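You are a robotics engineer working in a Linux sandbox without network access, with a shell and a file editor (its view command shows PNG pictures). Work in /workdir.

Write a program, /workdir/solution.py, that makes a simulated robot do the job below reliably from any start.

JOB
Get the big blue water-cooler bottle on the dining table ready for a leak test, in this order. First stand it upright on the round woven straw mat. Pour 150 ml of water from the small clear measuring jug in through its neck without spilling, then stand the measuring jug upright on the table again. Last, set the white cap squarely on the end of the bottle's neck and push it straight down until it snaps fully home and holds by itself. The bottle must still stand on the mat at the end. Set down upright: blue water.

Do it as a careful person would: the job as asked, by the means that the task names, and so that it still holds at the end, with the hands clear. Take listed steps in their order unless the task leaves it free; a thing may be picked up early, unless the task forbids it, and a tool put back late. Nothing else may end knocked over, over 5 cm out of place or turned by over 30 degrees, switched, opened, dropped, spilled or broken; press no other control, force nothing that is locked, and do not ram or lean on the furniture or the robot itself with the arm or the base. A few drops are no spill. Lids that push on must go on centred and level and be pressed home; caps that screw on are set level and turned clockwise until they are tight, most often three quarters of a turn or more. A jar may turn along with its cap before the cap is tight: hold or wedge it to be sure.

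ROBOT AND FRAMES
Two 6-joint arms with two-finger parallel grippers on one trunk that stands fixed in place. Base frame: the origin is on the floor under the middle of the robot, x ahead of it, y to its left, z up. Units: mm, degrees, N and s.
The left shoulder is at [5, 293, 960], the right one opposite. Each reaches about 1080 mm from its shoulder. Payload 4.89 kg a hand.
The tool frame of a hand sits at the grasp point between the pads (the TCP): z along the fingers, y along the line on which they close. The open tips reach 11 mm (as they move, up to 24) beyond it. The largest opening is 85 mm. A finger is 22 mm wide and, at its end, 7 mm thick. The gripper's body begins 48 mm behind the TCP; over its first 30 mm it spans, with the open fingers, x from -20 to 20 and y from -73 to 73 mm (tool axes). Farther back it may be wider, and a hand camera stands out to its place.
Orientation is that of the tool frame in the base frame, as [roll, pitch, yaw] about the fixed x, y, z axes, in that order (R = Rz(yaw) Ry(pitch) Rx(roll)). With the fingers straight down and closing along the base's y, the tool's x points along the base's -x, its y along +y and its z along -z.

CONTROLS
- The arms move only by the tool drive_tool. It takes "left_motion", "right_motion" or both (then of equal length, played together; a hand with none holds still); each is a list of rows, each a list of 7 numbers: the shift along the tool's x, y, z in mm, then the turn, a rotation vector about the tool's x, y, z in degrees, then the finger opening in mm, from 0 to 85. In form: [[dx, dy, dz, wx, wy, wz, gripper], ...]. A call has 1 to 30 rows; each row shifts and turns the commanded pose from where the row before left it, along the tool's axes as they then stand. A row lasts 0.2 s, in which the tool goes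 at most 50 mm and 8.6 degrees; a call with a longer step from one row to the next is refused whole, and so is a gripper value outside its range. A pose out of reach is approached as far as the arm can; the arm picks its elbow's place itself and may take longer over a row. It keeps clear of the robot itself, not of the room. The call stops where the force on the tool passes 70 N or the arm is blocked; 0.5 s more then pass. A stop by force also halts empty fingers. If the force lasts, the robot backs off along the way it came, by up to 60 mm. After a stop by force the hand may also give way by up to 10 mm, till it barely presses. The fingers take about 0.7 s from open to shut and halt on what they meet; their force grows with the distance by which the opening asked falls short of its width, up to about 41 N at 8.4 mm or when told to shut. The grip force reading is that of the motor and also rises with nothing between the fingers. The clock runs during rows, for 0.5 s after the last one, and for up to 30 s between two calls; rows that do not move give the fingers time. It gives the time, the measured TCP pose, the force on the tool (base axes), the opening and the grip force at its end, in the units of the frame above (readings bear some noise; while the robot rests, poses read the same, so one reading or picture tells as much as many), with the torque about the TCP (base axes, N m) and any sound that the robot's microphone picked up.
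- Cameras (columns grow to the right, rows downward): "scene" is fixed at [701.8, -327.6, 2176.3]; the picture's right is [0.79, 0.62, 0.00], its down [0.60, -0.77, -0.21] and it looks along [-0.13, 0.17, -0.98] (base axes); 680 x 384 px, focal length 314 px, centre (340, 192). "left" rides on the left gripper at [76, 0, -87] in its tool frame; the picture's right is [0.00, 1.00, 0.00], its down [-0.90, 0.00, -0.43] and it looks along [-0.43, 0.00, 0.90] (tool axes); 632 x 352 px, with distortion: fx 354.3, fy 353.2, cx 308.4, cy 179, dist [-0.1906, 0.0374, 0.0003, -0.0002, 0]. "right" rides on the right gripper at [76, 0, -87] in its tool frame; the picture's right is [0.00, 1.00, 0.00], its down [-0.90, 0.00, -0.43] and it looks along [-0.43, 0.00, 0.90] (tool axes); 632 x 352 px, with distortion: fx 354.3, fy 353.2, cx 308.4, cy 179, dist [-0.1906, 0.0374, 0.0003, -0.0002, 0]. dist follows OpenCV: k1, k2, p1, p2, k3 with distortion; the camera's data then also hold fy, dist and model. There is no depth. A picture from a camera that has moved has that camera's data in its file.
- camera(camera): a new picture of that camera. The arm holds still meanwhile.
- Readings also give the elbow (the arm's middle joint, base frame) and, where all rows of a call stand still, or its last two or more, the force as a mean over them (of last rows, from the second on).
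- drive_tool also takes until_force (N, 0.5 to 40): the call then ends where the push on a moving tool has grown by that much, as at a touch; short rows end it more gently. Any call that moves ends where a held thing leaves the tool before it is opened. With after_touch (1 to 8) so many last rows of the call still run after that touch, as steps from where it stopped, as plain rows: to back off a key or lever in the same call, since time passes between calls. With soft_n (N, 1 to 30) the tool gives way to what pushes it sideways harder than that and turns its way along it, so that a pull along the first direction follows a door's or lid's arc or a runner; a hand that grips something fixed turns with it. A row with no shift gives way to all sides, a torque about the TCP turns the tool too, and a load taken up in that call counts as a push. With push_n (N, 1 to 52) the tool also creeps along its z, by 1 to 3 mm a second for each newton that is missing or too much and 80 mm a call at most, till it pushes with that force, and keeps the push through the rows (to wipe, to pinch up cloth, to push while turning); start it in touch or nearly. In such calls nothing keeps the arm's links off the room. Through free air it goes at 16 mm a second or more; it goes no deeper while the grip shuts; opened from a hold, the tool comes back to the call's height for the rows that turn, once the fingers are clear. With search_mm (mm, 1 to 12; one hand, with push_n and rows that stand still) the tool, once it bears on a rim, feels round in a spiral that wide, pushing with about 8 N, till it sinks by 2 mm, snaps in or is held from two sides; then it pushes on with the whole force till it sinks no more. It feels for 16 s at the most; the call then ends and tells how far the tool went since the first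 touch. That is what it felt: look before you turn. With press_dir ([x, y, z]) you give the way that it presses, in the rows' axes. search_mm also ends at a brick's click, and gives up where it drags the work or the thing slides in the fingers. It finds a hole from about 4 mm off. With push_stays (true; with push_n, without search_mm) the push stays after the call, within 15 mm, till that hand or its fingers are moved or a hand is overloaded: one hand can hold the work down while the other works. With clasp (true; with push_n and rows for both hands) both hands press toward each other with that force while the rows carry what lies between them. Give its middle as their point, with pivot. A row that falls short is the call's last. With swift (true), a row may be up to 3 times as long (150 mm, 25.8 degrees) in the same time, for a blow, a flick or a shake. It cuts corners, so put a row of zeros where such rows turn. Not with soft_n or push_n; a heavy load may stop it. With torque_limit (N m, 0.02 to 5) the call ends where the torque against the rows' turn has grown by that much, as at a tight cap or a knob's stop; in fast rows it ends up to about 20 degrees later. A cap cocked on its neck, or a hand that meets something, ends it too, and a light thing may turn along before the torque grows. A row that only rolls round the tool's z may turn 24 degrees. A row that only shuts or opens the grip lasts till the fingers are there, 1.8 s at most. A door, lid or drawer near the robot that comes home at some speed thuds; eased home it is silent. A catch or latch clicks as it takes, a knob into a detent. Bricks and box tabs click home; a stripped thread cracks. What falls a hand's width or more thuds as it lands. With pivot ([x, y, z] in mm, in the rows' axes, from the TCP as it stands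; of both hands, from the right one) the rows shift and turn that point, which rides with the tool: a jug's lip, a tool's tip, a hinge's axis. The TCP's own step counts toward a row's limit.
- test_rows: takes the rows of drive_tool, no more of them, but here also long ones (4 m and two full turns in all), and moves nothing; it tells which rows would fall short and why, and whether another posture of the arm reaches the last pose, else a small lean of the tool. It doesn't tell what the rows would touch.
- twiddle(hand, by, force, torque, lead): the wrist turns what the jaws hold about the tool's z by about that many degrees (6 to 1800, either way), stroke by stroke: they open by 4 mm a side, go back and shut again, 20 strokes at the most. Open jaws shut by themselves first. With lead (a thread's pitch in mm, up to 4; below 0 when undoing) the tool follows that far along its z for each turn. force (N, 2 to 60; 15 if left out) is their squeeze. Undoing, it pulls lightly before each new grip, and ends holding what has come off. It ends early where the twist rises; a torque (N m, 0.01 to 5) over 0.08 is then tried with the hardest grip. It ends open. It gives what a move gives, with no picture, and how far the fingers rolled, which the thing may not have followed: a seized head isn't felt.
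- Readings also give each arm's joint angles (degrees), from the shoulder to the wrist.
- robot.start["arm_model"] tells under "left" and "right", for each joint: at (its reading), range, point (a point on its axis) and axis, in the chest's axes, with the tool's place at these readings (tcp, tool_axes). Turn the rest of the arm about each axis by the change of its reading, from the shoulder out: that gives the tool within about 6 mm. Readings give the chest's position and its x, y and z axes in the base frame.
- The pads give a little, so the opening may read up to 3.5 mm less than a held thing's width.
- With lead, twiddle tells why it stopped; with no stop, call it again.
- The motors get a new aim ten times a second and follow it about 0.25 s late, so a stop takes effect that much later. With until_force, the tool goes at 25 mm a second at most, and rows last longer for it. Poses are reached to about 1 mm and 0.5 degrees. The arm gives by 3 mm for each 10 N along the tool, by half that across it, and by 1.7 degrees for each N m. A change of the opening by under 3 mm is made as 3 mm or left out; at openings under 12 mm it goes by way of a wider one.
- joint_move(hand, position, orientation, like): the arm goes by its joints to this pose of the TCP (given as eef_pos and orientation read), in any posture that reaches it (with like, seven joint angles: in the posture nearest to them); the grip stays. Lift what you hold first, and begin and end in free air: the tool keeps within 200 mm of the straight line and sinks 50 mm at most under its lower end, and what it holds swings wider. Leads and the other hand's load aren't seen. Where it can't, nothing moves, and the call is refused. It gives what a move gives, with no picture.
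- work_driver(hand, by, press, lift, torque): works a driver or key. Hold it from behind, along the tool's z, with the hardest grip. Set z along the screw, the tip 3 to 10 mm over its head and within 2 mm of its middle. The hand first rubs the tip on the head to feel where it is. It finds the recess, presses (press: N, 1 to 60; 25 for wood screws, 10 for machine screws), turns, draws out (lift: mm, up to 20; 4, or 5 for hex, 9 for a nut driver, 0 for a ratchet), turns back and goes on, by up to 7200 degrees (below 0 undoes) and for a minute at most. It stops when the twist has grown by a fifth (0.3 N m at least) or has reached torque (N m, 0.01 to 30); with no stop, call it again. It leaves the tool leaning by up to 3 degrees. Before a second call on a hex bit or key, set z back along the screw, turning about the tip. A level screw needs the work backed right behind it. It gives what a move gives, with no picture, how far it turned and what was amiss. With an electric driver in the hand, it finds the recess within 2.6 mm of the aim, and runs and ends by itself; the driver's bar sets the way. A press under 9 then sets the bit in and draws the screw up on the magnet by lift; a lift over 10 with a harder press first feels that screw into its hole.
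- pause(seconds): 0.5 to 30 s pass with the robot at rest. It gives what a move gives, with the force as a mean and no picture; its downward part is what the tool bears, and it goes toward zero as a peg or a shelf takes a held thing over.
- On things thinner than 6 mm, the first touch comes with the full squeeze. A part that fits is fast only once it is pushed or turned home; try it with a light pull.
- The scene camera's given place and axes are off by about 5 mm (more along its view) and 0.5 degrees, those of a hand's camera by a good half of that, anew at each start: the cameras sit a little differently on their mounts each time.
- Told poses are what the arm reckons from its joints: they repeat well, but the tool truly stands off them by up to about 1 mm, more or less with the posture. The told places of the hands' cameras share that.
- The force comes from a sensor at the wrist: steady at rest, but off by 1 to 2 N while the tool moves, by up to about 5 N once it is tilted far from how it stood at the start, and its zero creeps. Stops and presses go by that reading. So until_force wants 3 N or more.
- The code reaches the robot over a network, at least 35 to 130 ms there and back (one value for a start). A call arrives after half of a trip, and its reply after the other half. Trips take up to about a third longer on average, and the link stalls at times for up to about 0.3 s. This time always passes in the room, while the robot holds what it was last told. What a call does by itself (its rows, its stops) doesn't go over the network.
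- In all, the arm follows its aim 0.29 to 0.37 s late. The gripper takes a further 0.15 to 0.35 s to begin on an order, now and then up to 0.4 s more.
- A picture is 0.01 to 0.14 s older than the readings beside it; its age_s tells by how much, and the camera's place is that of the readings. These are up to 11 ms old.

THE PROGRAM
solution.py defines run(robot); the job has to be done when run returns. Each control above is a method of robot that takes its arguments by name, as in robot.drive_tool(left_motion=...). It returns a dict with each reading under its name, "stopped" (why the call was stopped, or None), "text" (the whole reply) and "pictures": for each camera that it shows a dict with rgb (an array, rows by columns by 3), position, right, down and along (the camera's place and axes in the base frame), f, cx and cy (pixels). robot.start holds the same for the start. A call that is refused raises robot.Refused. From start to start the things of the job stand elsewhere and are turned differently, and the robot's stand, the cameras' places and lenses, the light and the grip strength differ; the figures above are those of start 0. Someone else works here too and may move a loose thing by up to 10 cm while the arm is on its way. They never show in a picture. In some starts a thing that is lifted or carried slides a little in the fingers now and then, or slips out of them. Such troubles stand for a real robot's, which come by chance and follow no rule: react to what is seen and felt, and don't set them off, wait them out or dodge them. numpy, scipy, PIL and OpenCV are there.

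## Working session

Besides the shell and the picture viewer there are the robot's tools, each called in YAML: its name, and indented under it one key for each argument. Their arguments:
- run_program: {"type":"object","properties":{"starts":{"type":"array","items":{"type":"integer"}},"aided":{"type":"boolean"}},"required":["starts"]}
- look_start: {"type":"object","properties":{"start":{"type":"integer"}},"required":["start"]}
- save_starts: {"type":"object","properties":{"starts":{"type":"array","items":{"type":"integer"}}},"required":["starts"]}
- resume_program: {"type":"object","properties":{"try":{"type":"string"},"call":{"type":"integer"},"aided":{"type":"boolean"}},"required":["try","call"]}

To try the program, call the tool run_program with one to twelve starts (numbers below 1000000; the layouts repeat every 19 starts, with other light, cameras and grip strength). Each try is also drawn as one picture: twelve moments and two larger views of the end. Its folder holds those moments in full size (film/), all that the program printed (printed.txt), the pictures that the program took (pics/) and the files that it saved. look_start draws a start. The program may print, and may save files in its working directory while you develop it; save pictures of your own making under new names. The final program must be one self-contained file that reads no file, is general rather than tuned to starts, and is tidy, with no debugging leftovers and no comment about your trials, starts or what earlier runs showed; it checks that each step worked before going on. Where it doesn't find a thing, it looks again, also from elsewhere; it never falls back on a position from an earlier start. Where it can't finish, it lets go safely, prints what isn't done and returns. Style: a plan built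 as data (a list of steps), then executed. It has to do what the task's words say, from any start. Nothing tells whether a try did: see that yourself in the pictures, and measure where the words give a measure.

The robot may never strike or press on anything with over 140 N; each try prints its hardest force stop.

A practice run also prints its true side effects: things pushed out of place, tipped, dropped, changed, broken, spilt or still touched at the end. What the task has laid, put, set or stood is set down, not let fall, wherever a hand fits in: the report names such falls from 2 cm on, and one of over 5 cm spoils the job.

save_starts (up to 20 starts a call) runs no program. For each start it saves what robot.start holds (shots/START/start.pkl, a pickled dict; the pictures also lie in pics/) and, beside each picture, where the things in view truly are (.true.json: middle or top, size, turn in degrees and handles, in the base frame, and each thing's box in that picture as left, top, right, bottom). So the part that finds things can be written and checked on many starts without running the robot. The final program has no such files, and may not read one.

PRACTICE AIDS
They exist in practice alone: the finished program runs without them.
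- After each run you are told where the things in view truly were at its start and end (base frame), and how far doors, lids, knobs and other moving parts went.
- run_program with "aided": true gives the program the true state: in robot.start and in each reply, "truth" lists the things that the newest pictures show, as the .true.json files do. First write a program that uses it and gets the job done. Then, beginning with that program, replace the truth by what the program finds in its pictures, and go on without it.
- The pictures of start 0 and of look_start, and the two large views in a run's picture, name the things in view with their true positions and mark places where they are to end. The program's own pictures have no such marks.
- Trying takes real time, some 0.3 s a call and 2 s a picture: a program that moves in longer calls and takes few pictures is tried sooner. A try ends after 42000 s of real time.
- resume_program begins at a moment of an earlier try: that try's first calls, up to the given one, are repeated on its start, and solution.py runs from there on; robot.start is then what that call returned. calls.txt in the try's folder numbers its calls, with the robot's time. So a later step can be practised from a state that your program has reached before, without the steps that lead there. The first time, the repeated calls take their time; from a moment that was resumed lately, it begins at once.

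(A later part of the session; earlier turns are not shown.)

```bash
cd /workdir/dev; ls; wc -l p*.py; cat build.sh; cat p1_geom.py p2_motion.py
```

```text
base.py
build.sh
cam.py
dv.py
e1.py
e10.py
e11.py
e12.py
e13.py
e14.py
e15.py
e16.py
e17.py
e18.py
e19.py
e2.py
e20.py
e21.py
e3.py
e4.py
e5.py
e6.py
e7.py
e8.py
e9.py
ecommon.py
fake.py
fake2.py
fk.sh
layouts.pkl
mont.py
mpk.py
p1_geom.py
p2_motion.py
p3_vision.py
p4_find.py
p5_job.py
par.txt
tail.py
  163 p1_geom.py
  296 p2_motion.py
  157 p3_vision.py
  182 p4_find.py
  689 p5_job.py
 1487 total
#!/bin/bash
cd /workdir/dev; cat p1_geom.py p2_motion.py p3_vision.py p4_find.py p5_job.py ${1:+tail.py $1} > ../solution.py
"""Get a water-cooler bottle ready for a leak test: stand it on the mat, pour 150 ml in, press its cap on.

The right hand carries the bottle and then watches its neck; the left hand handles the jug and the cap.
Things are found by fitting their outlines to the pictures. PLAN, at the end, lists the steps.
"""
import collections
import itertools
import math

import cv2
import numpy as np
from scipy import ndimage, optimize
from scipy.spatial.transform import Rotation

UP = np.array([0.0, 0.0, 1.0])
HANDS = ("left", "right")

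# What is asked, and the sizes of the things (mm).
POUR_ML = 150.0
TABLE = 755.0
TABLE_MIDDLE, TABLE_REACH = (780.0, 80.0), (400.0, 680.0)
MAT_RADIUS, MAT_HEIGHT = 140.0, 4.0
BOTTLE_RADIUS, BOTTLE_HEIGHT, NECK_RADIUS = 135.0, 478.0, 27.5
BOTTLE_PROFILE = [(129, 0), (133, 20), (133, 316), (131, 333), (127, 349), (119, 363), (106, 375), (89, 380)]
JUG_HEIGHT, JUG_FLOOR, BASE_RADIUS, RIM_RADIUS, BORE_RADIUS, BORE_TAPER = 125.0, 4.0, 40.0, 44.7, 38.5, 0.036
BAR_RADIUS, BAR_HEIGHT = 5.3, 109.0
CAP_RADIUS, CAP_HEIGHT = 31.0, 32.0


# ---------------------------------------------------------------- geometry

def unit(v):
    v = np.asarray(v, float)
    return v / np.linalg.norm(v, axis=-1, keepdims=True)


def heading(deg):
    a = np.radians(deg)
    return np.stack([np.cos(a), np.sin(a), np.zeros_like(a)], -1)


def bearing(v):
    return math.degrees(math.atan2(v[1], v[0]))


def wrap(deg):
    return (deg + 180.0) % 360.0 - 180.0


def at(xy, z):
    return np.array([xy[0], xy[1], z], float)


def gap(a, b):
    """Horizontal distance between two points."""
    return math.hypot(a[0] - b[0], a[1] - b[1])


def turn(axis, deg):
    return Rotation.from_rotvec(unit(axis) * math.radians(deg)).as_matrix()


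def pose(p, R=np.eye(3)):
    T = np.eye(4)
    T[:3, :3], T[:3, 3] = R, p
    return T


def moved(T, shift):
    return pose(T[:3, 3] + shift, T[:3, :3])


def apply(T, points):
    return np.asarray(points, float) @ T[:3, :3].T + T[:3, 3]


def aim(yaw, down, flip=False):
    """Tool axes: fingers toward a heading, dipped, closing level; camera on top unless flipped."""
    h, d = heading(yaw), math.radians(down)
    z = h * math.cos(d) - UP * math.sin(d)
    x = (h * math.sin(d) + UP * math.cos(d)) * (-1 if flip else 1)
    return np.column_stack([x, np.cross(z, x), z])


def between(A, B, n=12):
    """Poses on the straight way from A to B, both included."""
    w = Rotation.from_matrix(A[:3, :3].T @ B[:3, :3]).as_rotvec()
    s = np.linspace(0, 1, n + 1)[:, None]
    T = np.tile(np.eye(4), (n + 1, 1, 1))
    T[:, :3, :3] = A[:3, :3] @ Rotation.from_rotvec(s * w).as_matrix()
    T[:, :3, 3] = A[:3, 3] + s * (B[:3, 3] - A[:3, 3])
    return T


# ---------------------------------------------------------------- kinematics

CAMERA_AT = np.array([76.0, 0.0, -87.0])
CAMERA_DIP = 25.5


class Kinematics:
    """Closed-form model of one arm (elbow up, wrist not flipped), on arrays of poses."""

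    def __init__(self, start, hand):
        model = start["arm_model"][hand]
        point, axis = np.array(model["point"]), np.array(model["axis"])
        self.mirror = np.array([1.0, -1.0 if hand == "left" else 1.0, 1.0])
        self.base = point[0] + start["chest position"]
        self.upper = np.linalg.norm(np.cross(point[3] - point[1], axis[1]))
        self.fore = np.linalg.norm(np.cross(point[4] - point[3], axis[1]))
        self.side = abs((point[5] - point[0]) @ axis[1])
        self.wrist = abs((point[6] - point[5]) @ axis[5])
        self.hand = abs((np.array(model["tcp"]) - point[5]) @ axis[6])
        self.range = np.delete(np.array(model["range"]), 2, 0)

    def joints(self, T):
        """Joint angles for tool poses; NaN where they are out of reach."""
        T = np.asarray(T).reshape(-1, 4, 4)
        x, z = T[:, :3, 0] * self.mirror, T[:, :3, 2] * self.mirror
        w = (T[:, :3, 3] - self.base) * self.mirror - self.hand * z
        with np.errstate(invalid="ignore"):
            q1 = np.arctan2(w[:, 1], w[:, 0]) - np.arcsin(self.side / np.hypot(w[:, 0], w[:, 1]))
            u, n = heading(np.degrees(q1)), heading(np.degrees(q1) + 90)
            a = unit(np.cross(z, n))
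            c = w - self.wrist * a
            r, h = (c * u).sum(1), c[:, 2]
            q3 = np.arccos((r * r + h * h - self.upper ** 2 - self.fore ** 2) / (2 * self.upper * self.fore))
            q2 = np.arctan2(r, h) - np.arctan2(self.fore * np.sin(q3), self.upper + self.fore * np.cos(q3))
            q4 = q2 + q3 - np.arctan2(-a[:, 2], (a * u).sum(1))
            q5 = np.arccos((z * n).sum(1))
            q6 = np.arctan2(-(np.cross(z, a) * x).sum(1), -(a * x).sum(1))
        q = np.degrees(np.stack([q1, q2, q3, q4, q5, q6], 1))
        middle = self.range[3].mean()
        q[:, 3] = middle + wrap(q[:, 3] - middle)
        return q

    def forward(self, q):
        """Tool poses for joint angles, and the corner points of the links."""
        q = np.asarray(q, float).reshape(-1, 6)
        u, n = heading(q[:, 0]), heading(q[:, 0] + 90)
        _, q2, q3, q4, q5, q6 = np.radians(q).T[:, :, None]
        phi = q2 + q3 - q4
        elbow = self.upper * (np.sin(q2) * u + np.cos(q2) * UP)
        wrist = elbow + self.fore * (np.sin(q2 + q3) * u + np.cos(q2 + q3) * UP)
        a = np.cos(phi) * u - np.sin(phi) * UP
        z = np.cos(q5) * n - np.sin(q5) * (np.sin(phi) * u + np.cos(phi) * UP)
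        x = -np.cos(q6) * a - np.sin(q6) * np.cross(z, a)
        w = wrist + self.side * n + self.wrist * a
        corners = np.stack([self.side * n, elbow + self.side * n, elbow, wrist, wrist + self.side * n, w], 1)
        x, z = x * self.mirror, z * self.mirror
        T = np.tile(np.eye(4), (len(q), 1, 1))
        T[:, :3, :3] = np.stack([x, np.cross(z, x), z], 2)
        T[:, :3, 3] = w * self.mirror + self.base + self.hand * z
        return T, corners * self.mirror + self.base

    def ease(self, q):
        """Degrees by which a joint path keeps off its limits, a stretched elbow and a straight wrist."""
        if np.isnan(q).any() or (len(q) > 1 and np.abs(np.diff(q, axis=0)).max() > 60):
            return -1.0
        room = np.minimum(q - self.range[:, 0], self.range[:, 1] - q)
        room[:, 2] = np.minimum(room[:, 2], q[:, 2] - 12)
        room[:, 4] = np.minimum(room[:, 4] - 5, q[:, 4] - 12)
        return room.min()


# ---------------------------------------------------------------- arms

class Trouble(Exception):
    """A step went wrong; another attempt, from the step `back_to` if one is named, may put it right."""

    def __init__(self, what, back_to=None):
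        super().__init__(what)
        self.back_to = back_to


# Balls that wrap the hand: x, y, z in the tool frame, and radius.
HAND_BALLS = np.array([[0, 0, -75, 36], [0, 0, -110, 42], [0, 0, -150, 45], [0, 0, -195, 50], [0, 0, -275, 48],
                       [76, 0, -100, 28], [45, 0, -105, 28]], float)
# Rows of balls that wrap the links: radius, number, and the share by which a joint's housing juts out behind.
LINKS = ((62, 9, 0), (70, 4, 0.3), (48, 9, 0), (48, 4, 0.24), (48, 4, 0.3))
NO_LOAD = np.zeros((0, 4))
# Changes of the six joints that leave the tool's slope as it is.
SWERVES = np.array([[1, 0, 0, 0, 0, 0], [0, 1, 0, 1, 0, 0], [0, 0, 1, 1, 0, 0], [0, 0, 0, 0, 0, 0.3]])
# Balls that wrap a carried thing: x, y, z from its foot, and radius.
LOADS = {"jug": np.array([[0, 0, 45, 45], [0, 0, 20, 52], [0, 0, 100, 52], [-70, 0, 45, 20], [-70, 0, 97, 20]], float),
         "cap": np.array([[x, y, 16, 18] for x in (-14, 14) for y in (-14, 14)], float),
         "bottle": NO_LOAD}
# For each thing: the opening that goes round it, the opening asked for to hold it, and the widths then read.
# The thin cap gives in the grip; it is squeezed until it is stiff enough to hold steady.
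OPENINGS = {"bottle": 85.0, "jug": 36.0, "cap": 80.0}
SQUEEZES = {"bottle": 0.0, "jug": 0.0, "cap": 45.0}
WIDTHS = {"bottle": (49.0, 60.0), "jug": (1.2, 9.0), "cap": (48.0, 64.0)}


def finger_balls(opening):
    half = opening / 2
    one = [[0, half + 2, 4, 9], [0, half + 4, -14, 12], [0, half + 10, -36, 16], [0, half + 12, -62, 20]]
    return np.array(one + [[x, -y, z, r] for x, y, z, r in one], float)


def room_around(points, radii, posts, floor=TABLE):
    """Distances from balls to the table and to upright posts (xy, radius, top)."""
    room = points[..., 2] - floor - radii
    for xy, radius, top in posts:
        side = np.hypot(points[..., 0] - xy[0], points[..., 1] - xy[1]) - radius
        over = points[..., 2] - top
        away = np.where((side > 0) & (over > 0), np.hypot(side, over), np.maximum(side, over))
        room = np.minimum(room, away - radii)
    return room


class Arm:
    """One arm: its readings, its clearance from the room and its moves."""

    def __init__(self, cell, hand):
        self.cell, self.hand = cell, hand
        self.kin = Kinematics(cell.robot.start, hand)
        self.opening = 85.0
        self.mount = np.zeros(6)
        self.shunned = []
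        self.holds, self.grip, self.load = None, None, NO_LOAD

    def read(self, name):
        return np.array(self.cell.state[f"{self.hand}_{name}"], float)

    @property
    def tool(self):
        return pose(self.read("eef_pos"), Rotation.from_euler("xyz", self.read("orientation"), degrees=True).as_matrix())

    @property
    def joints(self):
        q = self.kin.joints(self.tool)
        return np.delete(self.read("joint angles"), 2)[None] if np.isnan(q).any() else q

    @property
    def held(self):
        """The pose of the held thing's foot."""
        return self.tool @ self.grip

    @property
    def other(self):
        return next(arm for arm in self.cell.arms if arm is not self)

    def balls(self, q, opening=None, load=None):
        """Centres and radii of balls that wrap the arm, the hand and what it holds."""
        T, corners = self.kin.forward(q)
        centres, radii = [], []
        for i, (radius, count, jut) in enumerate(LINKS):
            s = np.linspace(-jut, 1, count)[None, :, None]
            centres.append(corners[:, i, None] * (1 - s) + corners[:, i + 1, None] * s)
            radii += [radius] * count
        local = np.vstack([HAND_BALLS, finger_balls(self.opening if opening is None else opening),
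                           self.load if load is None else load])
        centres.append(np.einsum("nij,kj->nki", T[:, :3, :3], local[:, :3]) + T[:, None, :3, 3])
        return np.concatenate(centres, 1), np.concatenate([radii, local[:, 3]])

    def room(self, q, posts, opening=None, load=None, alone=False, floor=TABLE):
        """Least clearance along a joint path from the table, the posts and the other arm."""
        centres, radii = self.balls(q, opening, load)
        room = room_around(centres, radii, posts, floor).min()
        if not alone:
            theirs, their_radii = self.other.balls(self.other.joints)
            apart = np.linalg.norm(centres[:, :, None] - theirs[0], axis=-1) - radii[:, None] - their_radii
            room = min(room, apart.min() - 15)
        return room

    def rate(self, poses, posts, enough=30.0, **how):
        """How comfortably the tool passes these poses: below zero it cannot, one is all one needs."""
        q = self.kin.joints(poses)
        ease = self.kin.ease(q)
        if ease <= 0:
            return -1.0
        return min(math.sqrt(ease / 30.0), self.room(q, posts, **how) / enough, 1.0)

    def drive(self, rows, **options):
        rows = [[float(v) for v in row] for row in rows]
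        return self.cell.note(self.cell.robot.drive_tool(**{f"{self.hand}_motion": rows}, **options))

    def rows_through(self, poses):
        rows, A = [], self.tool
        for B in poses:
            step = np.linalg.inv(A) @ B
            rows.append([*step[:3, 3], *Rotation.from_matrix(step[:3, :3]).as_rotvec(degrees=True), self.opening])
            A = B
        return rows

    def follow(self, path, speed=220.0, spin=38.0):
        """Lead the tool along a path of poses, starting and ending gently (mm/s, degrees/s)."""
        path = np.concatenate([self.tool[None], np.asarray(path).reshape(-1, 4, 4)])
        turns = Rotation.from_matrix(path[:, :3, :3])
        steps = (turns[:-1].inv() * turns[1:]).as_rotvec()
        time = np.maximum(np.linalg.norm(np.diff(path[:, :3, 3], axis=0), axis=1) / speed,
                          np.degrees(np.linalg.norm(steps, axis=1)) / spin)
        time = np.concatenate([[0], np.cumsum(time + 1e-6)])
        calls = math.ceil(time[-1] / 4.6)
        share = time[-1] / calls
        pace = np.ones(math.ceil(share / 0.2) + 5)
        for i, slow in enumerate((0.15, 0.5, 0.85)):
            pace[i] = pace[-1 - i] = slow
        for call in range(calls):
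            ticks = share * (call + np.cumsum(pace) / pace.sum())
            k = np.clip(np.searchsorted(time, ticks) - 1, 0, len(steps) - 1)
            s = ((ticks - time[k]) / (time[k + 1] - time[k]))[:, None]
            poses = np.tile(np.eye(4), (len(k), 1, 1))
            poses[:, :3, :3] = (turns[k] * Rotation.from_rotvec(steps[k] * s)).as_matrix()
            poses[:, :3, 3] = path[k, :3, 3] * (1 - s) + path[k + 1, :3, 3] * s
            stopped = self.drive(self.rows_through(poses))["stopped"]
            if stopped:
                raise Trouble(f"the {self.hand} arm was stopped: {stopped}")
            if np.linalg.norm(self.tool[:3, 3] - poses[-1, :3, 3]) > 25:
                raise Trouble(f"the {self.hand} arm fell short of its way")

    def line(self, goal, speed=150.0, spin=30.0):
        self.follow(goal, speed, spin)

    def shift(self, by, speed=150.0):
        self.follow(moved(self.tool, by), speed)

    def route(self, goal, posts):
        """A clear joint path to a pose: straight if possible, else over one or two postures in between."""
        start, end = self.joints[0], self.kin.joints(goal)[0]
        if np.isnan(end).any():
            return None
        need = min(35.0, self.room(start, posts) - 3, self.room(end, posts) - 3)
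        chance = np.random.default_rng(0)
        detours = [[]]
        for spread in (8, 16, 30):
            for shares in ([0.5], [0.1], [0.9], [0.15, 0.85]):
                detours += [[start + (end - start) * s + chance.normal(0, spread, 4) @ SWERVES for s in shares]
                            for _ in range(25)]
        ways = sorted((np.array([start, *via, end]) for via in detours),
                      key=lambda way: np.linalg.norm(np.diff(way, axis=0), axis=1).sum())
        ease = min(5.0, self.kin.ease(start[None]) - 1, self.kin.ease(end[None]) - 1)
        for way in ways:
            q = np.concatenate([np.linspace(a, b, 2 + int(np.abs(b - a)[:5].max() / 3 + abs(b - a)[5] / 10))
                                for a, b in zip(way, way[1:])])
            if self.kin.ease(q) >= ease and self.room(q, posts, alone=True) >= need and self.room(q, posts) >= need:
                return q
        return None

    def travel(self, goal, posts, speed=230.0, spin=40.0):
        q = self.route(goal, posts)
        if q is None:
            raise Trouble(f"no clear way for the {self.hand} arm")
        path = self.kin.forward(q)[0]
        if self.holds == "jug":
            lean = np.cross(path[:, :3, :3] @ self.grip[:3, 2], UP)
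            path[:, :3, :3] = Rotation.from_rotvec(lean).as_matrix() @ path[:, :3, :3]
        self.follow(path, speed, spin)

    def park(self, posts):
        self.travel(self.kin.forward([-25, -5, 65, 70, 90, 60])[0][0], posts)

    def jaws(self, opening):
        self.opening = float(opening)
        self.drive([[0, 0, 0, 0, 0, 0, opening]])
        return float(self.read("width"))

    def creep(self, path, force):
        """Lead the tool slowly along a path of poses; tell whether the hand or the arm met something."""
        poses = [self.tool]
        for goal in path:
            steps = 1 + int(np.linalg.norm((goal - poses[-1])[:3, 3]) / 12)
            poses += list(between(poses[-1], goal, min(steps, 30 // len(path)))[1:])
        reply = self.drive(self.rows_through(poses[1:]), until_force=force)
        return bool(reply["stopped"]) or "leant on" in reply["text"]

    def feel_along(self, path):
        """Bring the open fingers round a thing; it is trouble if they meet anything."""
        start = self.tool
        if self.creep(path, 9.0):
            self.line(start, 60)
            self.shun()
            raise Trouble(f"the {self.hand} hand met something on its way")

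    def push_down(self, force, rows, give=1.0, **options):
        down = unit(self.tool[:3, :3].T @ -UP * give)
        self.drive([[0, 0, 0, 0, 0, 0, self.opening]] * rows, push_n=force, press_dir=down.tolist(), **options)

    def touch_down(self, reach, force, step):
        """Lower the tool until it meets something; tell whether it did."""
        count = min(30, math.ceil(reach / step))
        down = self.tool[:3, :3].T @ -UP * reach / count
        return bool(self.drive([[*down, 0, 0, 0, self.opening]] * count, until_force=force)["stopped"])

    def grasp(self, name, foot):
        """Shut the fingers on a thing whose foot has this pose; `grip` is that pose in the tool frame."""
        self.holds, self.grip = name, np.linalg.inv(self.tool) @ foot
        self.load = np.column_stack([apply(self.grip, LOADS[name][:, :3]), LOADS[name][:, 3]])
        self.jaws(SQUEEZES[name])
        self.check_hold()

    def holding(self):
        """Whether the fingers still grip the thing; they need a moment to settle after it has slid."""
        least, most = WIDTHS[self.holds]

        def gripped():
            return least < self.read("width") < most and self.read("grip_force") > 1.5

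        if not gripped():
            self.cell.note(self.cell.robot.pause(seconds=1.0))
        return gripped()

    def check_hold(self):
        if not self.holding():
            raise Trouble(f"the {self.holds} is not between the fingers")

    def release(self, back):
        """Open the fingers, and draw them back by so far."""
        opening = OPENINGS[self.holds]
        self.holds, self.grip, self.load = None, None, NO_LOAD
        self.jaws(opening)
        self.line(backed(self.tool, back), 200)

    def set_down(self, height):
        """Lower the held thing until a top at about this height bears it."""
        def over():
            return self.held[2, 3] - height

        if over() > 40:
            self.shift(-UP * (over() - 26), 180)
        for _ in range(5):
            before = over()
            self.touch_down(max(before, 0) + 5, 5.0, 3.0)
            if over() < 3.5 or before - over() < 1.5:
                return

    def view(self, masked=True):
        """A picture of the hand's camera; if masked, the part where the fingers may show is left out of fits."""
        data = self.cell.robot.camera(camera=self.hand)["pictures"][self.hand]
        return Picture(data, self.mount, float(self.read("width")) if masked else None)

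    def shun(self):
        """Remember that this pose was of no use, so that the next look or approach is made from elsewhere."""
        self.shunned.append(self.tool)

    def best(self, choices, posts, **how):
        """The easiest of several paths (arrays of poses), each given with a penalty; None if none is clear."""
        here = self.joints[0]

        def merit(choice):
            path, penalty = choice
            rate = self.rate(path, posts, **how)
            penalty += any(np.allclose(path[0, :3], tool[:3], atol=[0.25, 0.25, 0.25, 60]) for tool in self.shunned)
            return rate - penalty - np.abs(self.kin.joints(path[0]) - here).max() / 900 if rate > 0.35 else -np.inf

        merits = [merit(choice) for choice in choices]
        return choices[int(np.argmax(merits))][0] if max(merits) > -np.inf else None


def viewpoint(target, yaw, down, distance, flip=False):
    """Tool pose whose camera looks at a point from this heading, dip and distance."""
    R = aim(yaw, down + (CAMERA_DIP if flip else -CAMERA_DIP), flip)
    return pose(np.asarray(target) - aim(yaw, down)[:, 2] * distance - R @ CAMERA_AT, R)


def backed(tool, distance):
    """A tool pose drawn back along its fingers."""
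    return moved(tool, -tool[:3, 2] * distance)
```

```bash
cd /workdir/dev; cat p3_vision.py p4_find.py
```

```text
# ---------------------------------------------------------------- pictures

TINTS = {
    "blue": lambda r, g, b: np.log((b + 12) / (r + 12)),
    "straw": lambda r, g, b: (np.minimum(r, g) - b) / 100,
    "pale": lambda r, g, b: b / 100,
    "teal": lambda r, g, b: np.log((g + 12) / (r + 12)) * 2,
}


class Picture:
    """A picture with its camera's geometry; `opening` tells where a hand camera's fingers hide the view."""

    def __init__(self, data, mount=np.zeros(6), opening=None):
        self.rgb = np.asarray(data["rgb"], np.float32)
        u, _, v = np.linalg.svd([data["right"], data["down"], data["along"]])
        self.told = np.array(data["position"], float), u @ v
        self.focal = np.array([data["f"], data.get("fy", data["f"])], float)
        self.middle = np.array([data["cx"], data["cy"]], float)
        self.dist = np.array(data.get("dist", np.zeros(5)), float)
        self.opening = opening
        self.remount(mount)

    def remount(self, mount):
        """Correct the told camera pose by a shift and a turn along its own axes."""
        eye, axes = self.told
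        self.eye = eye + mount[:3] @ axes
        self.axes = Rotation.from_rotvec(mount[3:], degrees=True).as_matrix() @ axes

    def project(self, points):
        """Pixels of points, and whether the picture can show them."""
        q = (points - self.eye) @ self.axes.T
        depth = np.maximum(q[..., 2], 1.0)
        x, y = q[..., 0] / depth, q[..., 1] / depth
        k1, k2, p1, p2, k3 = self.dist
        r = x * x + y * y
        bulge = 1 + r * (k1 + r * (k2 + r * k3))
        uv = np.stack([x * bulge + 2 * p1 * x * y + p2 * (r + 2 * x * x),
                       y * bulge + 2 * p2 * x * y + p1 * (r + 2 * y * y)], -1) * self.focal + self.middle
        shown = (r < 2.5) & (uv > 3).all(-1) & (uv < np.array(self.rgb.shape[1::-1]) - 4).all(-1)
        if self.opening is not None:
            shown &= (y < 0.08) | (np.abs(x) < self.opening / 270 - 0.03) | (depth < 95)
        return uv, shown

    def layers(self, tint, blur):
        """The picture as one tint, or with no tint as its three colours."""
        colours = np.moveaxis(self.rgb, 2, 0)
        return [cv2.GaussianBlur(layer, (0, 0), blur) for layer in ([TINTS[tint](*colours)] if tint else colours)]

    def trace(self, outline):
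        """Pixels of an outline, their outward normals and whether they are shown."""
        uv, shown = self.project(outline)
        along, out = uv[..., 1, :] - uv[..., 0, :], uv[..., 2, :] - uv[..., 0, :]
        normal = unit(along[..., ::-1] * [1, -1] + 1e-9)
        return uv[..., 0, :], normal * np.sign((normal * out).sum(-1, keepdims=True)), shown[..., 0]


def sample(layer, uv):
    return ndimage.map_coordinates(layer, [uv[..., 1], uv[..., 0]], order=1, mode="nearest")


def outline_of(points, along, outward):
    """An outline: each point with a step along it and a step out of the thing."""
    return np.stack(np.broadcast_arrays(points, points + along, points + outward), -2)


def ring(centre, radius, count=72):
    """Outline of a level circle."""
    out = heading(np.arange(count) * 360 / count)
    return outline_of(np.asarray(centre)[..., None, :] + out * np.asarray(radius)[..., None], np.cross(UP, out), out)


def contour(foot, profile, eye, count=72):
    """Outline of an upright round body with a (radius, height) profile, as seen from above it."""
    out = heading(np.arange(count) * 360 / count)
    radius, height = np.asarray(profile, float).T
    foot = np.asarray(foot)[..., None, :]
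    toward = ((eye - foot) * out).sum(-1, keepdims=True)
    k = np.argmax((radius - toward) / np.maximum(eye[2] - foot[..., 2:] - height, 1), -1)
    return outline_of(foot + out * radius[k, None] + UP * height[k, None], np.cross(UP, out), out)


def flanks(foot, radius, heights, eye):
    """Outline of an upright tube as seen from its side; the radius may differ with the height."""
    foot = np.asarray(foot)[..., None, :]
    radius = np.tile(np.broadcast_to(radius, len(heights)), 2)[:, None]
    toward = (eye - foot) * [1, 1, 0]
    near = radius / np.linalg.norm(toward, axis=-1, keepdims=True)
    sides = np.repeat([[-1.0], [1.0]], len(heights), 0)
    out = unit(toward) * near + sides * np.cross(UP, unit(toward)) * np.sqrt(1 - np.minimum(near, 0.99) ** 2)
    return outline_of(foot + out * radius + UP * np.tile(heights, 2)[:, None], UP, out)


def support(picture, outlines, tint, enough, width=2.0):
    """For each outline, from -1 to 1: how much of it has more of a tint just inside than just outside."""
    layer, = picture.layers(tint, width * 0.6)
    uv, normal, shown = picture.trace(outlines)
    step = sample(layer, uv - normal * width) - sample(layer, uv + normal * width)
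    return (np.clip(step / enough, -1, 1) * shown).sum(-1) / np.maximum(shown.sum(-1), shown.shape[-1] * 0.45)


def alignment(picture, outlines, blur=1.0):
    """For each outline, from -1 to 1: how much of it runs along an edge of any colour."""
    slopes = np.array([np.gradient(layer) for layer in picture.layers(None, 0.9)])
    down, right = slopes[:, 0], slopes[:, 1]
    cos, sin, power = (cv2.GaussianBlur(layer.sum(0), (0, 0), blur)
                       for layer in (right ** 2 - down ** 2, 2 * right * down, right ** 2 + down ** 2))
    power += 3 * np.median(power)
    uv, normal, shown = picture.trace(outlines)
    nx, ny = normal[..., 0], normal[..., 1]
    along = sample(cos / power, uv) * (nx * nx - ny * ny) + sample(sin / power, uv) * 2 * nx * ny
    return (along * shown).sum(-1) / np.maximum(shown.sum(-1), shown.shape[-1] * 0.45)


def edges(picture, outline, layers, reach):
    """Where a tint falls (or the colour changes) most steeply across an outline: pixels, normals and weights."""
    uv, normal, shown = picture.trace(outline)
    offsets = np.arange(-reach - 1, reach + 1.1, 0.25)
    across = np.array([sample(layer, uv[:, None] + normal[:, None] * offsets[:, None]) for layer in layers])
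    fall = across[..., :-8] - across[..., 8:]
    fall = fall[0] if len(layers) == 1 else np.linalg.norm(fall, axis=0)
    offsets = offsets[4:-4]
    best = np.argmax(fall * (1 - 0.3 * (offsets / reach) ** 2), 1)
    steep = fall[np.arange(len(fall)), best]
    weight = np.maximum(fall - 0.6 * steep[:, None], 0) * (np.abs(offsets - offsets[best, None]) <= 1.5) + 1e-12
    steep = np.maximum(steep, 0) * shown * (np.abs(offsets[best]) < reach)
    trust = np.sqrt(np.minimum(steep / (np.percentile(steep, 70) + 1e-9), 1))
    return uv + normal * (weight @ offsets / weight.sum(1))[:, None], normal, trust


def fit(views, guess, spread, reaches=(5, 3, 2), blur=0.9):
    """Fit parameters to edges. A view is (picture, tint, function from parameters to an outline).

    Returns the parameters and the share of the shown outline that lies on an edge.
    """
    guess = params = np.array(guess, float)
    tinted = [picture.layers(tint, blur) for picture, tint, _ in views]
    for reach in reaches:
        found = [edges(picture, shape(params), layers, reach) for (picture, _, shape), layers in zip(views, tinted)]
        uv, normal, weight = map(np.concatenate, zip(*found))

        def misses(p):
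            model = np.concatenate([picture.project(shape(p)[:, 0])[0] for picture, _, shape in views])
            return ((model - uv) * normal).sum(1)

        params = optimize.least_squares(lambda p: np.append(misses(p) * weight, (p - guess) / spread), params,
                                        loss="cauchy", f_scale=max(0.5, reach / 4), xtol=1e-6).x
    shown = sum(picture.trace(shape(params))[2].sum() for picture, _, shape in views)
    return params, ((np.abs(misses(params)) < 1.0) & (weight > 0.4)).sum() / max(shown, 0.3 * len(uv))


def spots(centre, reach, step, height):
    """A level grid of places."""
    x, y = np.meshgrid(*[np.arange(c - r, c + r + 1, step) for c, r in zip(centre, np.broadcast_to(reach, 2))])
    return np.stack([x.ravel(), y.ravel(), np.full(x.size, height)], 1)


# ---------------------------------------------------------------- finding the things

def jug_contour(foot, eye, count):
    return contour(foot, [(BASE_RADIUS, 0), (RIM_RADIUS, JUG_HEIGHT)], eye, count)


# For each thing: its outline from (foot, eye, number of points), its tint, a clear step of that tint,
# and the least score that counts as seen.
LOOKS = {
    "bottle": (lambda foot, eye, count: contour(foot, BOTTLE_PROFILE, eye, count), "blue", 0.25, 0.55),
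    "mat": (lambda foot, eye, count: ring(foot + UP * MAT_HEIGHT, MAT_RADIUS, count), "straw", 0.2, 0.35),
    "cap": (lambda foot, eye, count: ring(foot + UP * CAP_HEIGHT, CAP_RADIUS, count), "pale", 0.8, 0.7),
    "jug": (jug_contour, "blue", 0.3, 0.45),
}


def swollen(outline, by):
    """An outline moved outward by so many mm."""
    return outline + (outline[..., 2:, :] - outline[..., :1, :]) * by


def find(picture, name, near, reach, floor=TABLE, posts=()):
    """The foot of a thing that stands within reach of a place, and neither in nor behind a post; or None."""
    shape, tint, enough, least = LOOKS[name]
    step = 2 * math.sqrt(np.prod(np.broadcast_to(reach, 2)) / 10000)
    places = spots(near, reach, step, floor)
    sight = places + (picture.eye - places) * np.linspace(0, 0.3, 7)[:, None, None]
    places = places[room_around(sight, 10.0, posts, -np.inf).min(0) > 0]
    scale = picture.focal[0] / np.linalg.norm(picture.eye - shape(at(near, floor), picture.eye, 8)[:, 0], axis=1).min()
    width = max(2.0, 0.7 * step * scale)
    outlines = shape(places, picture.eye, 32)
    score = (support(picture, outlines, tint, enough, width) + alignment(picture, outlines, width * 0.6)) / 2
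    if score.max() < least:
        return None
    view = picture, None if name == "mat" else tint, lambda p: swollen(shape(at(p, floor), picture.eye, 96), p[2])
    found, share = fit([view], [*places[score.argmax(), :2], 0], np.array([30, 30, 1]), (width + 2, 3, 2))
    return at(found, floor) if share > 0.4 else None


def bore(height):
    """The jug's inner radius at a height above its foot."""
    return BORE_RADIUS + BORE_TAPER * height


def water_outline(middle, count=120):
    return ring(middle, bore(middle[..., 2:] - TABLE)[..., 0, None], count)


def find_water(picture, near, reach):
    """The middle of the water's surface in the standing jug, or None."""
    found = []
    for level in (14, 34, 54):
        places = spots(near, reach, 3.0, TABLE + level)
        score = support(picture, water_outline(places, 24), "teal", 0.25, 4.0)
        if score.max() > 0.35:
            middle, share = fit([(picture, "teal", water_outline)], places[score.argmax()], 30, (8, 4, 2))
            if share > 0.7 and JUG_FLOOR < middle[2] - TABLE < 85:
                found.append((share, middle))
    return max(found, key=lambda one: one[0])[1] if found else None


def handle_outline(foot, yaws):
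    """Both sides of the handle's upper and lower bar."""
    out = heading(np.asarray(yaws, float))[..., None, :]
    side = np.cross(UP, out) * np.repeat([[-1.0], [1.0]], 16, 0)
    radii = np.tile(np.r_[np.linspace(49, 78, 11), np.linspace(50, 72, 5)], 2)[:, None]
    heights = np.tile([BAR_HEIGHT] * 11 + [30.0] * 5, 2)[:, None]
    return outline_of(foot + out * radii + side * BAR_RADIUS + UP * heights, out, side)


def find_handle(picture, foot):
    """The heading of the jug's handle, or None."""
    yaws = np.arange(0, 360, 0.5)
    score = alignment(picture, handle_outline(foot, yaws), 1.2)
    yaw = yaws[score.argmax()]
    rival = score[np.abs(wrap(yaws - yaw)) > 14].max()
    return yaw if score.max() > max(0.2, 1.4 * rival) else None


def neck_outline(foot, eye):
    """The neck's two sides, as seen from near its height."""
    return flanks(foot, NECK_RADIUS, np.linspace(BOTTLE_HEIGHT - 38, BOTTLE_HEIGHT - 6, 16), eye)


def find_neck(pictures, near, reach=20.0):
    """The foot of the bottle whose neck these near-level pictures show, or None."""
    places = spots(near, reach, 1.0, near[2])
    score = np.mean([support(p, neck_outline(places, p.eye), "blue", 0.25) for p in pictures], 0)
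    best = np.argmax(score - np.linalg.norm(places - near, axis=1) / (20 * reach))
    views = [(picture, "blue", lambda p, eye=picture.eye, i=i: swollen(neck_outline(at(p, near[2]), eye), p[2 + i]))
             for i, picture in enumerate(pictures)]
    found, share = fit(views, [*places[best, :2]] + [0] * len(views), 3.0, (4, 3, 2))
    return at(found, near[2]) if score[best] > 0.6 and share > 0.6 and np.abs(found[2:]).max() < 2 else None


def neck_offset(picture, foot):
    """By how much the neck shows to the right of its place, above it and thicker (mm), or None."""
    rim = ring(foot + UP * BOTTLE_HEIGHT, NECK_RADIUS, 48)
    far = (rim[:, 0] - foot) @ unit((foot - picture.eye) * [1, 1, 0]) > 10
    outline = np.concatenate([neck_outline(foot, picture.eye), rim[far]])
    shifts = np.array(list(itertools.product(range(-14, 15), repeat=2)), float)
    across = np.array([picture.axes[0], UP])
    score = support(picture, outline + (shifts @ across)[:, None, None], "blue", 0.25)
    offset, share = fit([(picture, "blue", lambda p: swollen(outline, p[2]) + p[:2] @ across)],
                        [*shifts[score.argmax()], 0], np.array([5, 5, 2]), (4, 3, 2))
    return offset if share > 0.7 else None


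def true_mount(pictures, caps):
    """The camera's offset on its mount that makes its views of the cap agree, and what misfit is left."""
    rims = []
    for picture, cap in zip(pictures, caps):
        top, _ = fit([(picture, "pale", lambda p: ring(p, CAP_RADIUS, 96))], cap + UP * CAP_HEIGHT, 20)
        rims.append(ring(top, CAP_RADIUS, 24)[:, 0] - picture.eye)
    seen = [rim @ picture.axes.T for rim, picture in zip(rims, pictures)]

    def misses(p):
        result = [p[:3] / 12, p[3:6] / 1.2, [(p[8] - CAP_RADIUS) / 0.6]]
        for picture, rays in zip(pictures, seen):
            picture.remount(p[:6])
            rays = rays @ picture.axes
            rim = picture.eye + rays * (TABLE + CAP_HEIGHT - picture.eye[2]) / rays[:, 2:]
            result.append(np.linalg.norm(rim[:, :2] - p[6:8], axis=1) - p[8])
        return np.concatenate(result)

    result = optimize.least_squares(misses, [0, 0, 0, 0, 0, 0, *caps[-1][:2], CAP_RADIUS])
    return result.x, np.abs(result.fun[7:]).max()


def jug_outline(frame, eye):
    """The sides and the rim of the jug in this pose."""
    heights = np.linspace(14, JUG_HEIGHT - 10, 24)
    radii = np.interp(heights, [0, JUG_HEIGHT], [BASE_RADIUS, RIM_RADIUS]) - 0.5
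    sides = flanks(np.zeros(3), radii, heights, apply(np.linalg.inv(frame), eye))
    return apply(frame, np.concatenate([sides, ring(UP * JUG_HEIGHT, RIM_RADIUS - 0.5, 24)]))


def squeezed(frame, width):
    """The frame of the cap, which gives to this width along its y axis."""
    return frame @ np.diag([1, min(width / (2 * CAP_RADIUS), 1), 1, 1])


def cap_outline(frame, eye):
    """The cap in this pose, as seen from its side and a little above."""
    eye = apply(np.linalg.inv(frame), eye)
    ends = contour(np.zeros(3), [(CAP_RADIUS, 0), (CAP_RADIUS, CAP_HEIGHT)], eye, 48)
    return apply(frame, np.concatenate([ends, flanks(np.zeros(3), CAP_RADIUS, np.linspace(3, CAP_HEIGHT - 3, 10), eye)]))


def find_motion(picture, tint, outline, pivot, axes, reach):
    """How a thing has moved from where its outline is expected, as a motion in the room; or None.

    It may have slid along the first two of `axes`, and swung about the third at `pivot`, by up to `reach`.
    """
    def motions(amounts):
        T = np.tile(np.eye(4), (len(amounts), 1, 1))
        T[:, :3, :3] = Rotation.from_rotvec(amounts[:, 2:] * axes[2], degrees=True).as_matrix()
        T[:, :3, 3] = pivot - T[:, :3, :3] @ pivot + amounts[:, :2] @ np.array(axes[:2])
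        return T

    def posed(amounts):
        return np.array([apply(T, outline) for T in motions(amounts)])

    grid = np.array(list(itertools.product(*[np.linspace(-r, r, n) for r, n in zip(reach, (13, 15, 7))])))
    outlines = posed(grid)
    score = alignment(picture, outlines, 2.0)
    if tint:
        score = (score + support(picture, outlines, tint, 0.3, 3.0)) / 2
    best = np.argmax(score - 0.03 * np.linalg.norm(grid / reach, axis=1))
    amounts, share = fit([(picture, tint, lambda p: posed(p[None])[0])], grid[best], np.array(reach) / 2, (4, 3, 2))
    return motions(amounts[None])[0] if score[best] > 0.25 and share > 0.45 else None


def bare_wood(picture, places, radius):
    """Which of these places have nothing but bare table top around them."""
    red, green, blue = picture.layers(None, 1.0)
    wood = np.float32(red > 1.33 * green) * (red > 1.5 * blue)
    around = ring(places, np.array([0.5, 1.0])[:, None, None] * radius, 16)[..., 0, :]
    uv, shown = picture.project(around)
    return (sample(wood, uv) * shown).mean((0, 2)) > 0.97
```

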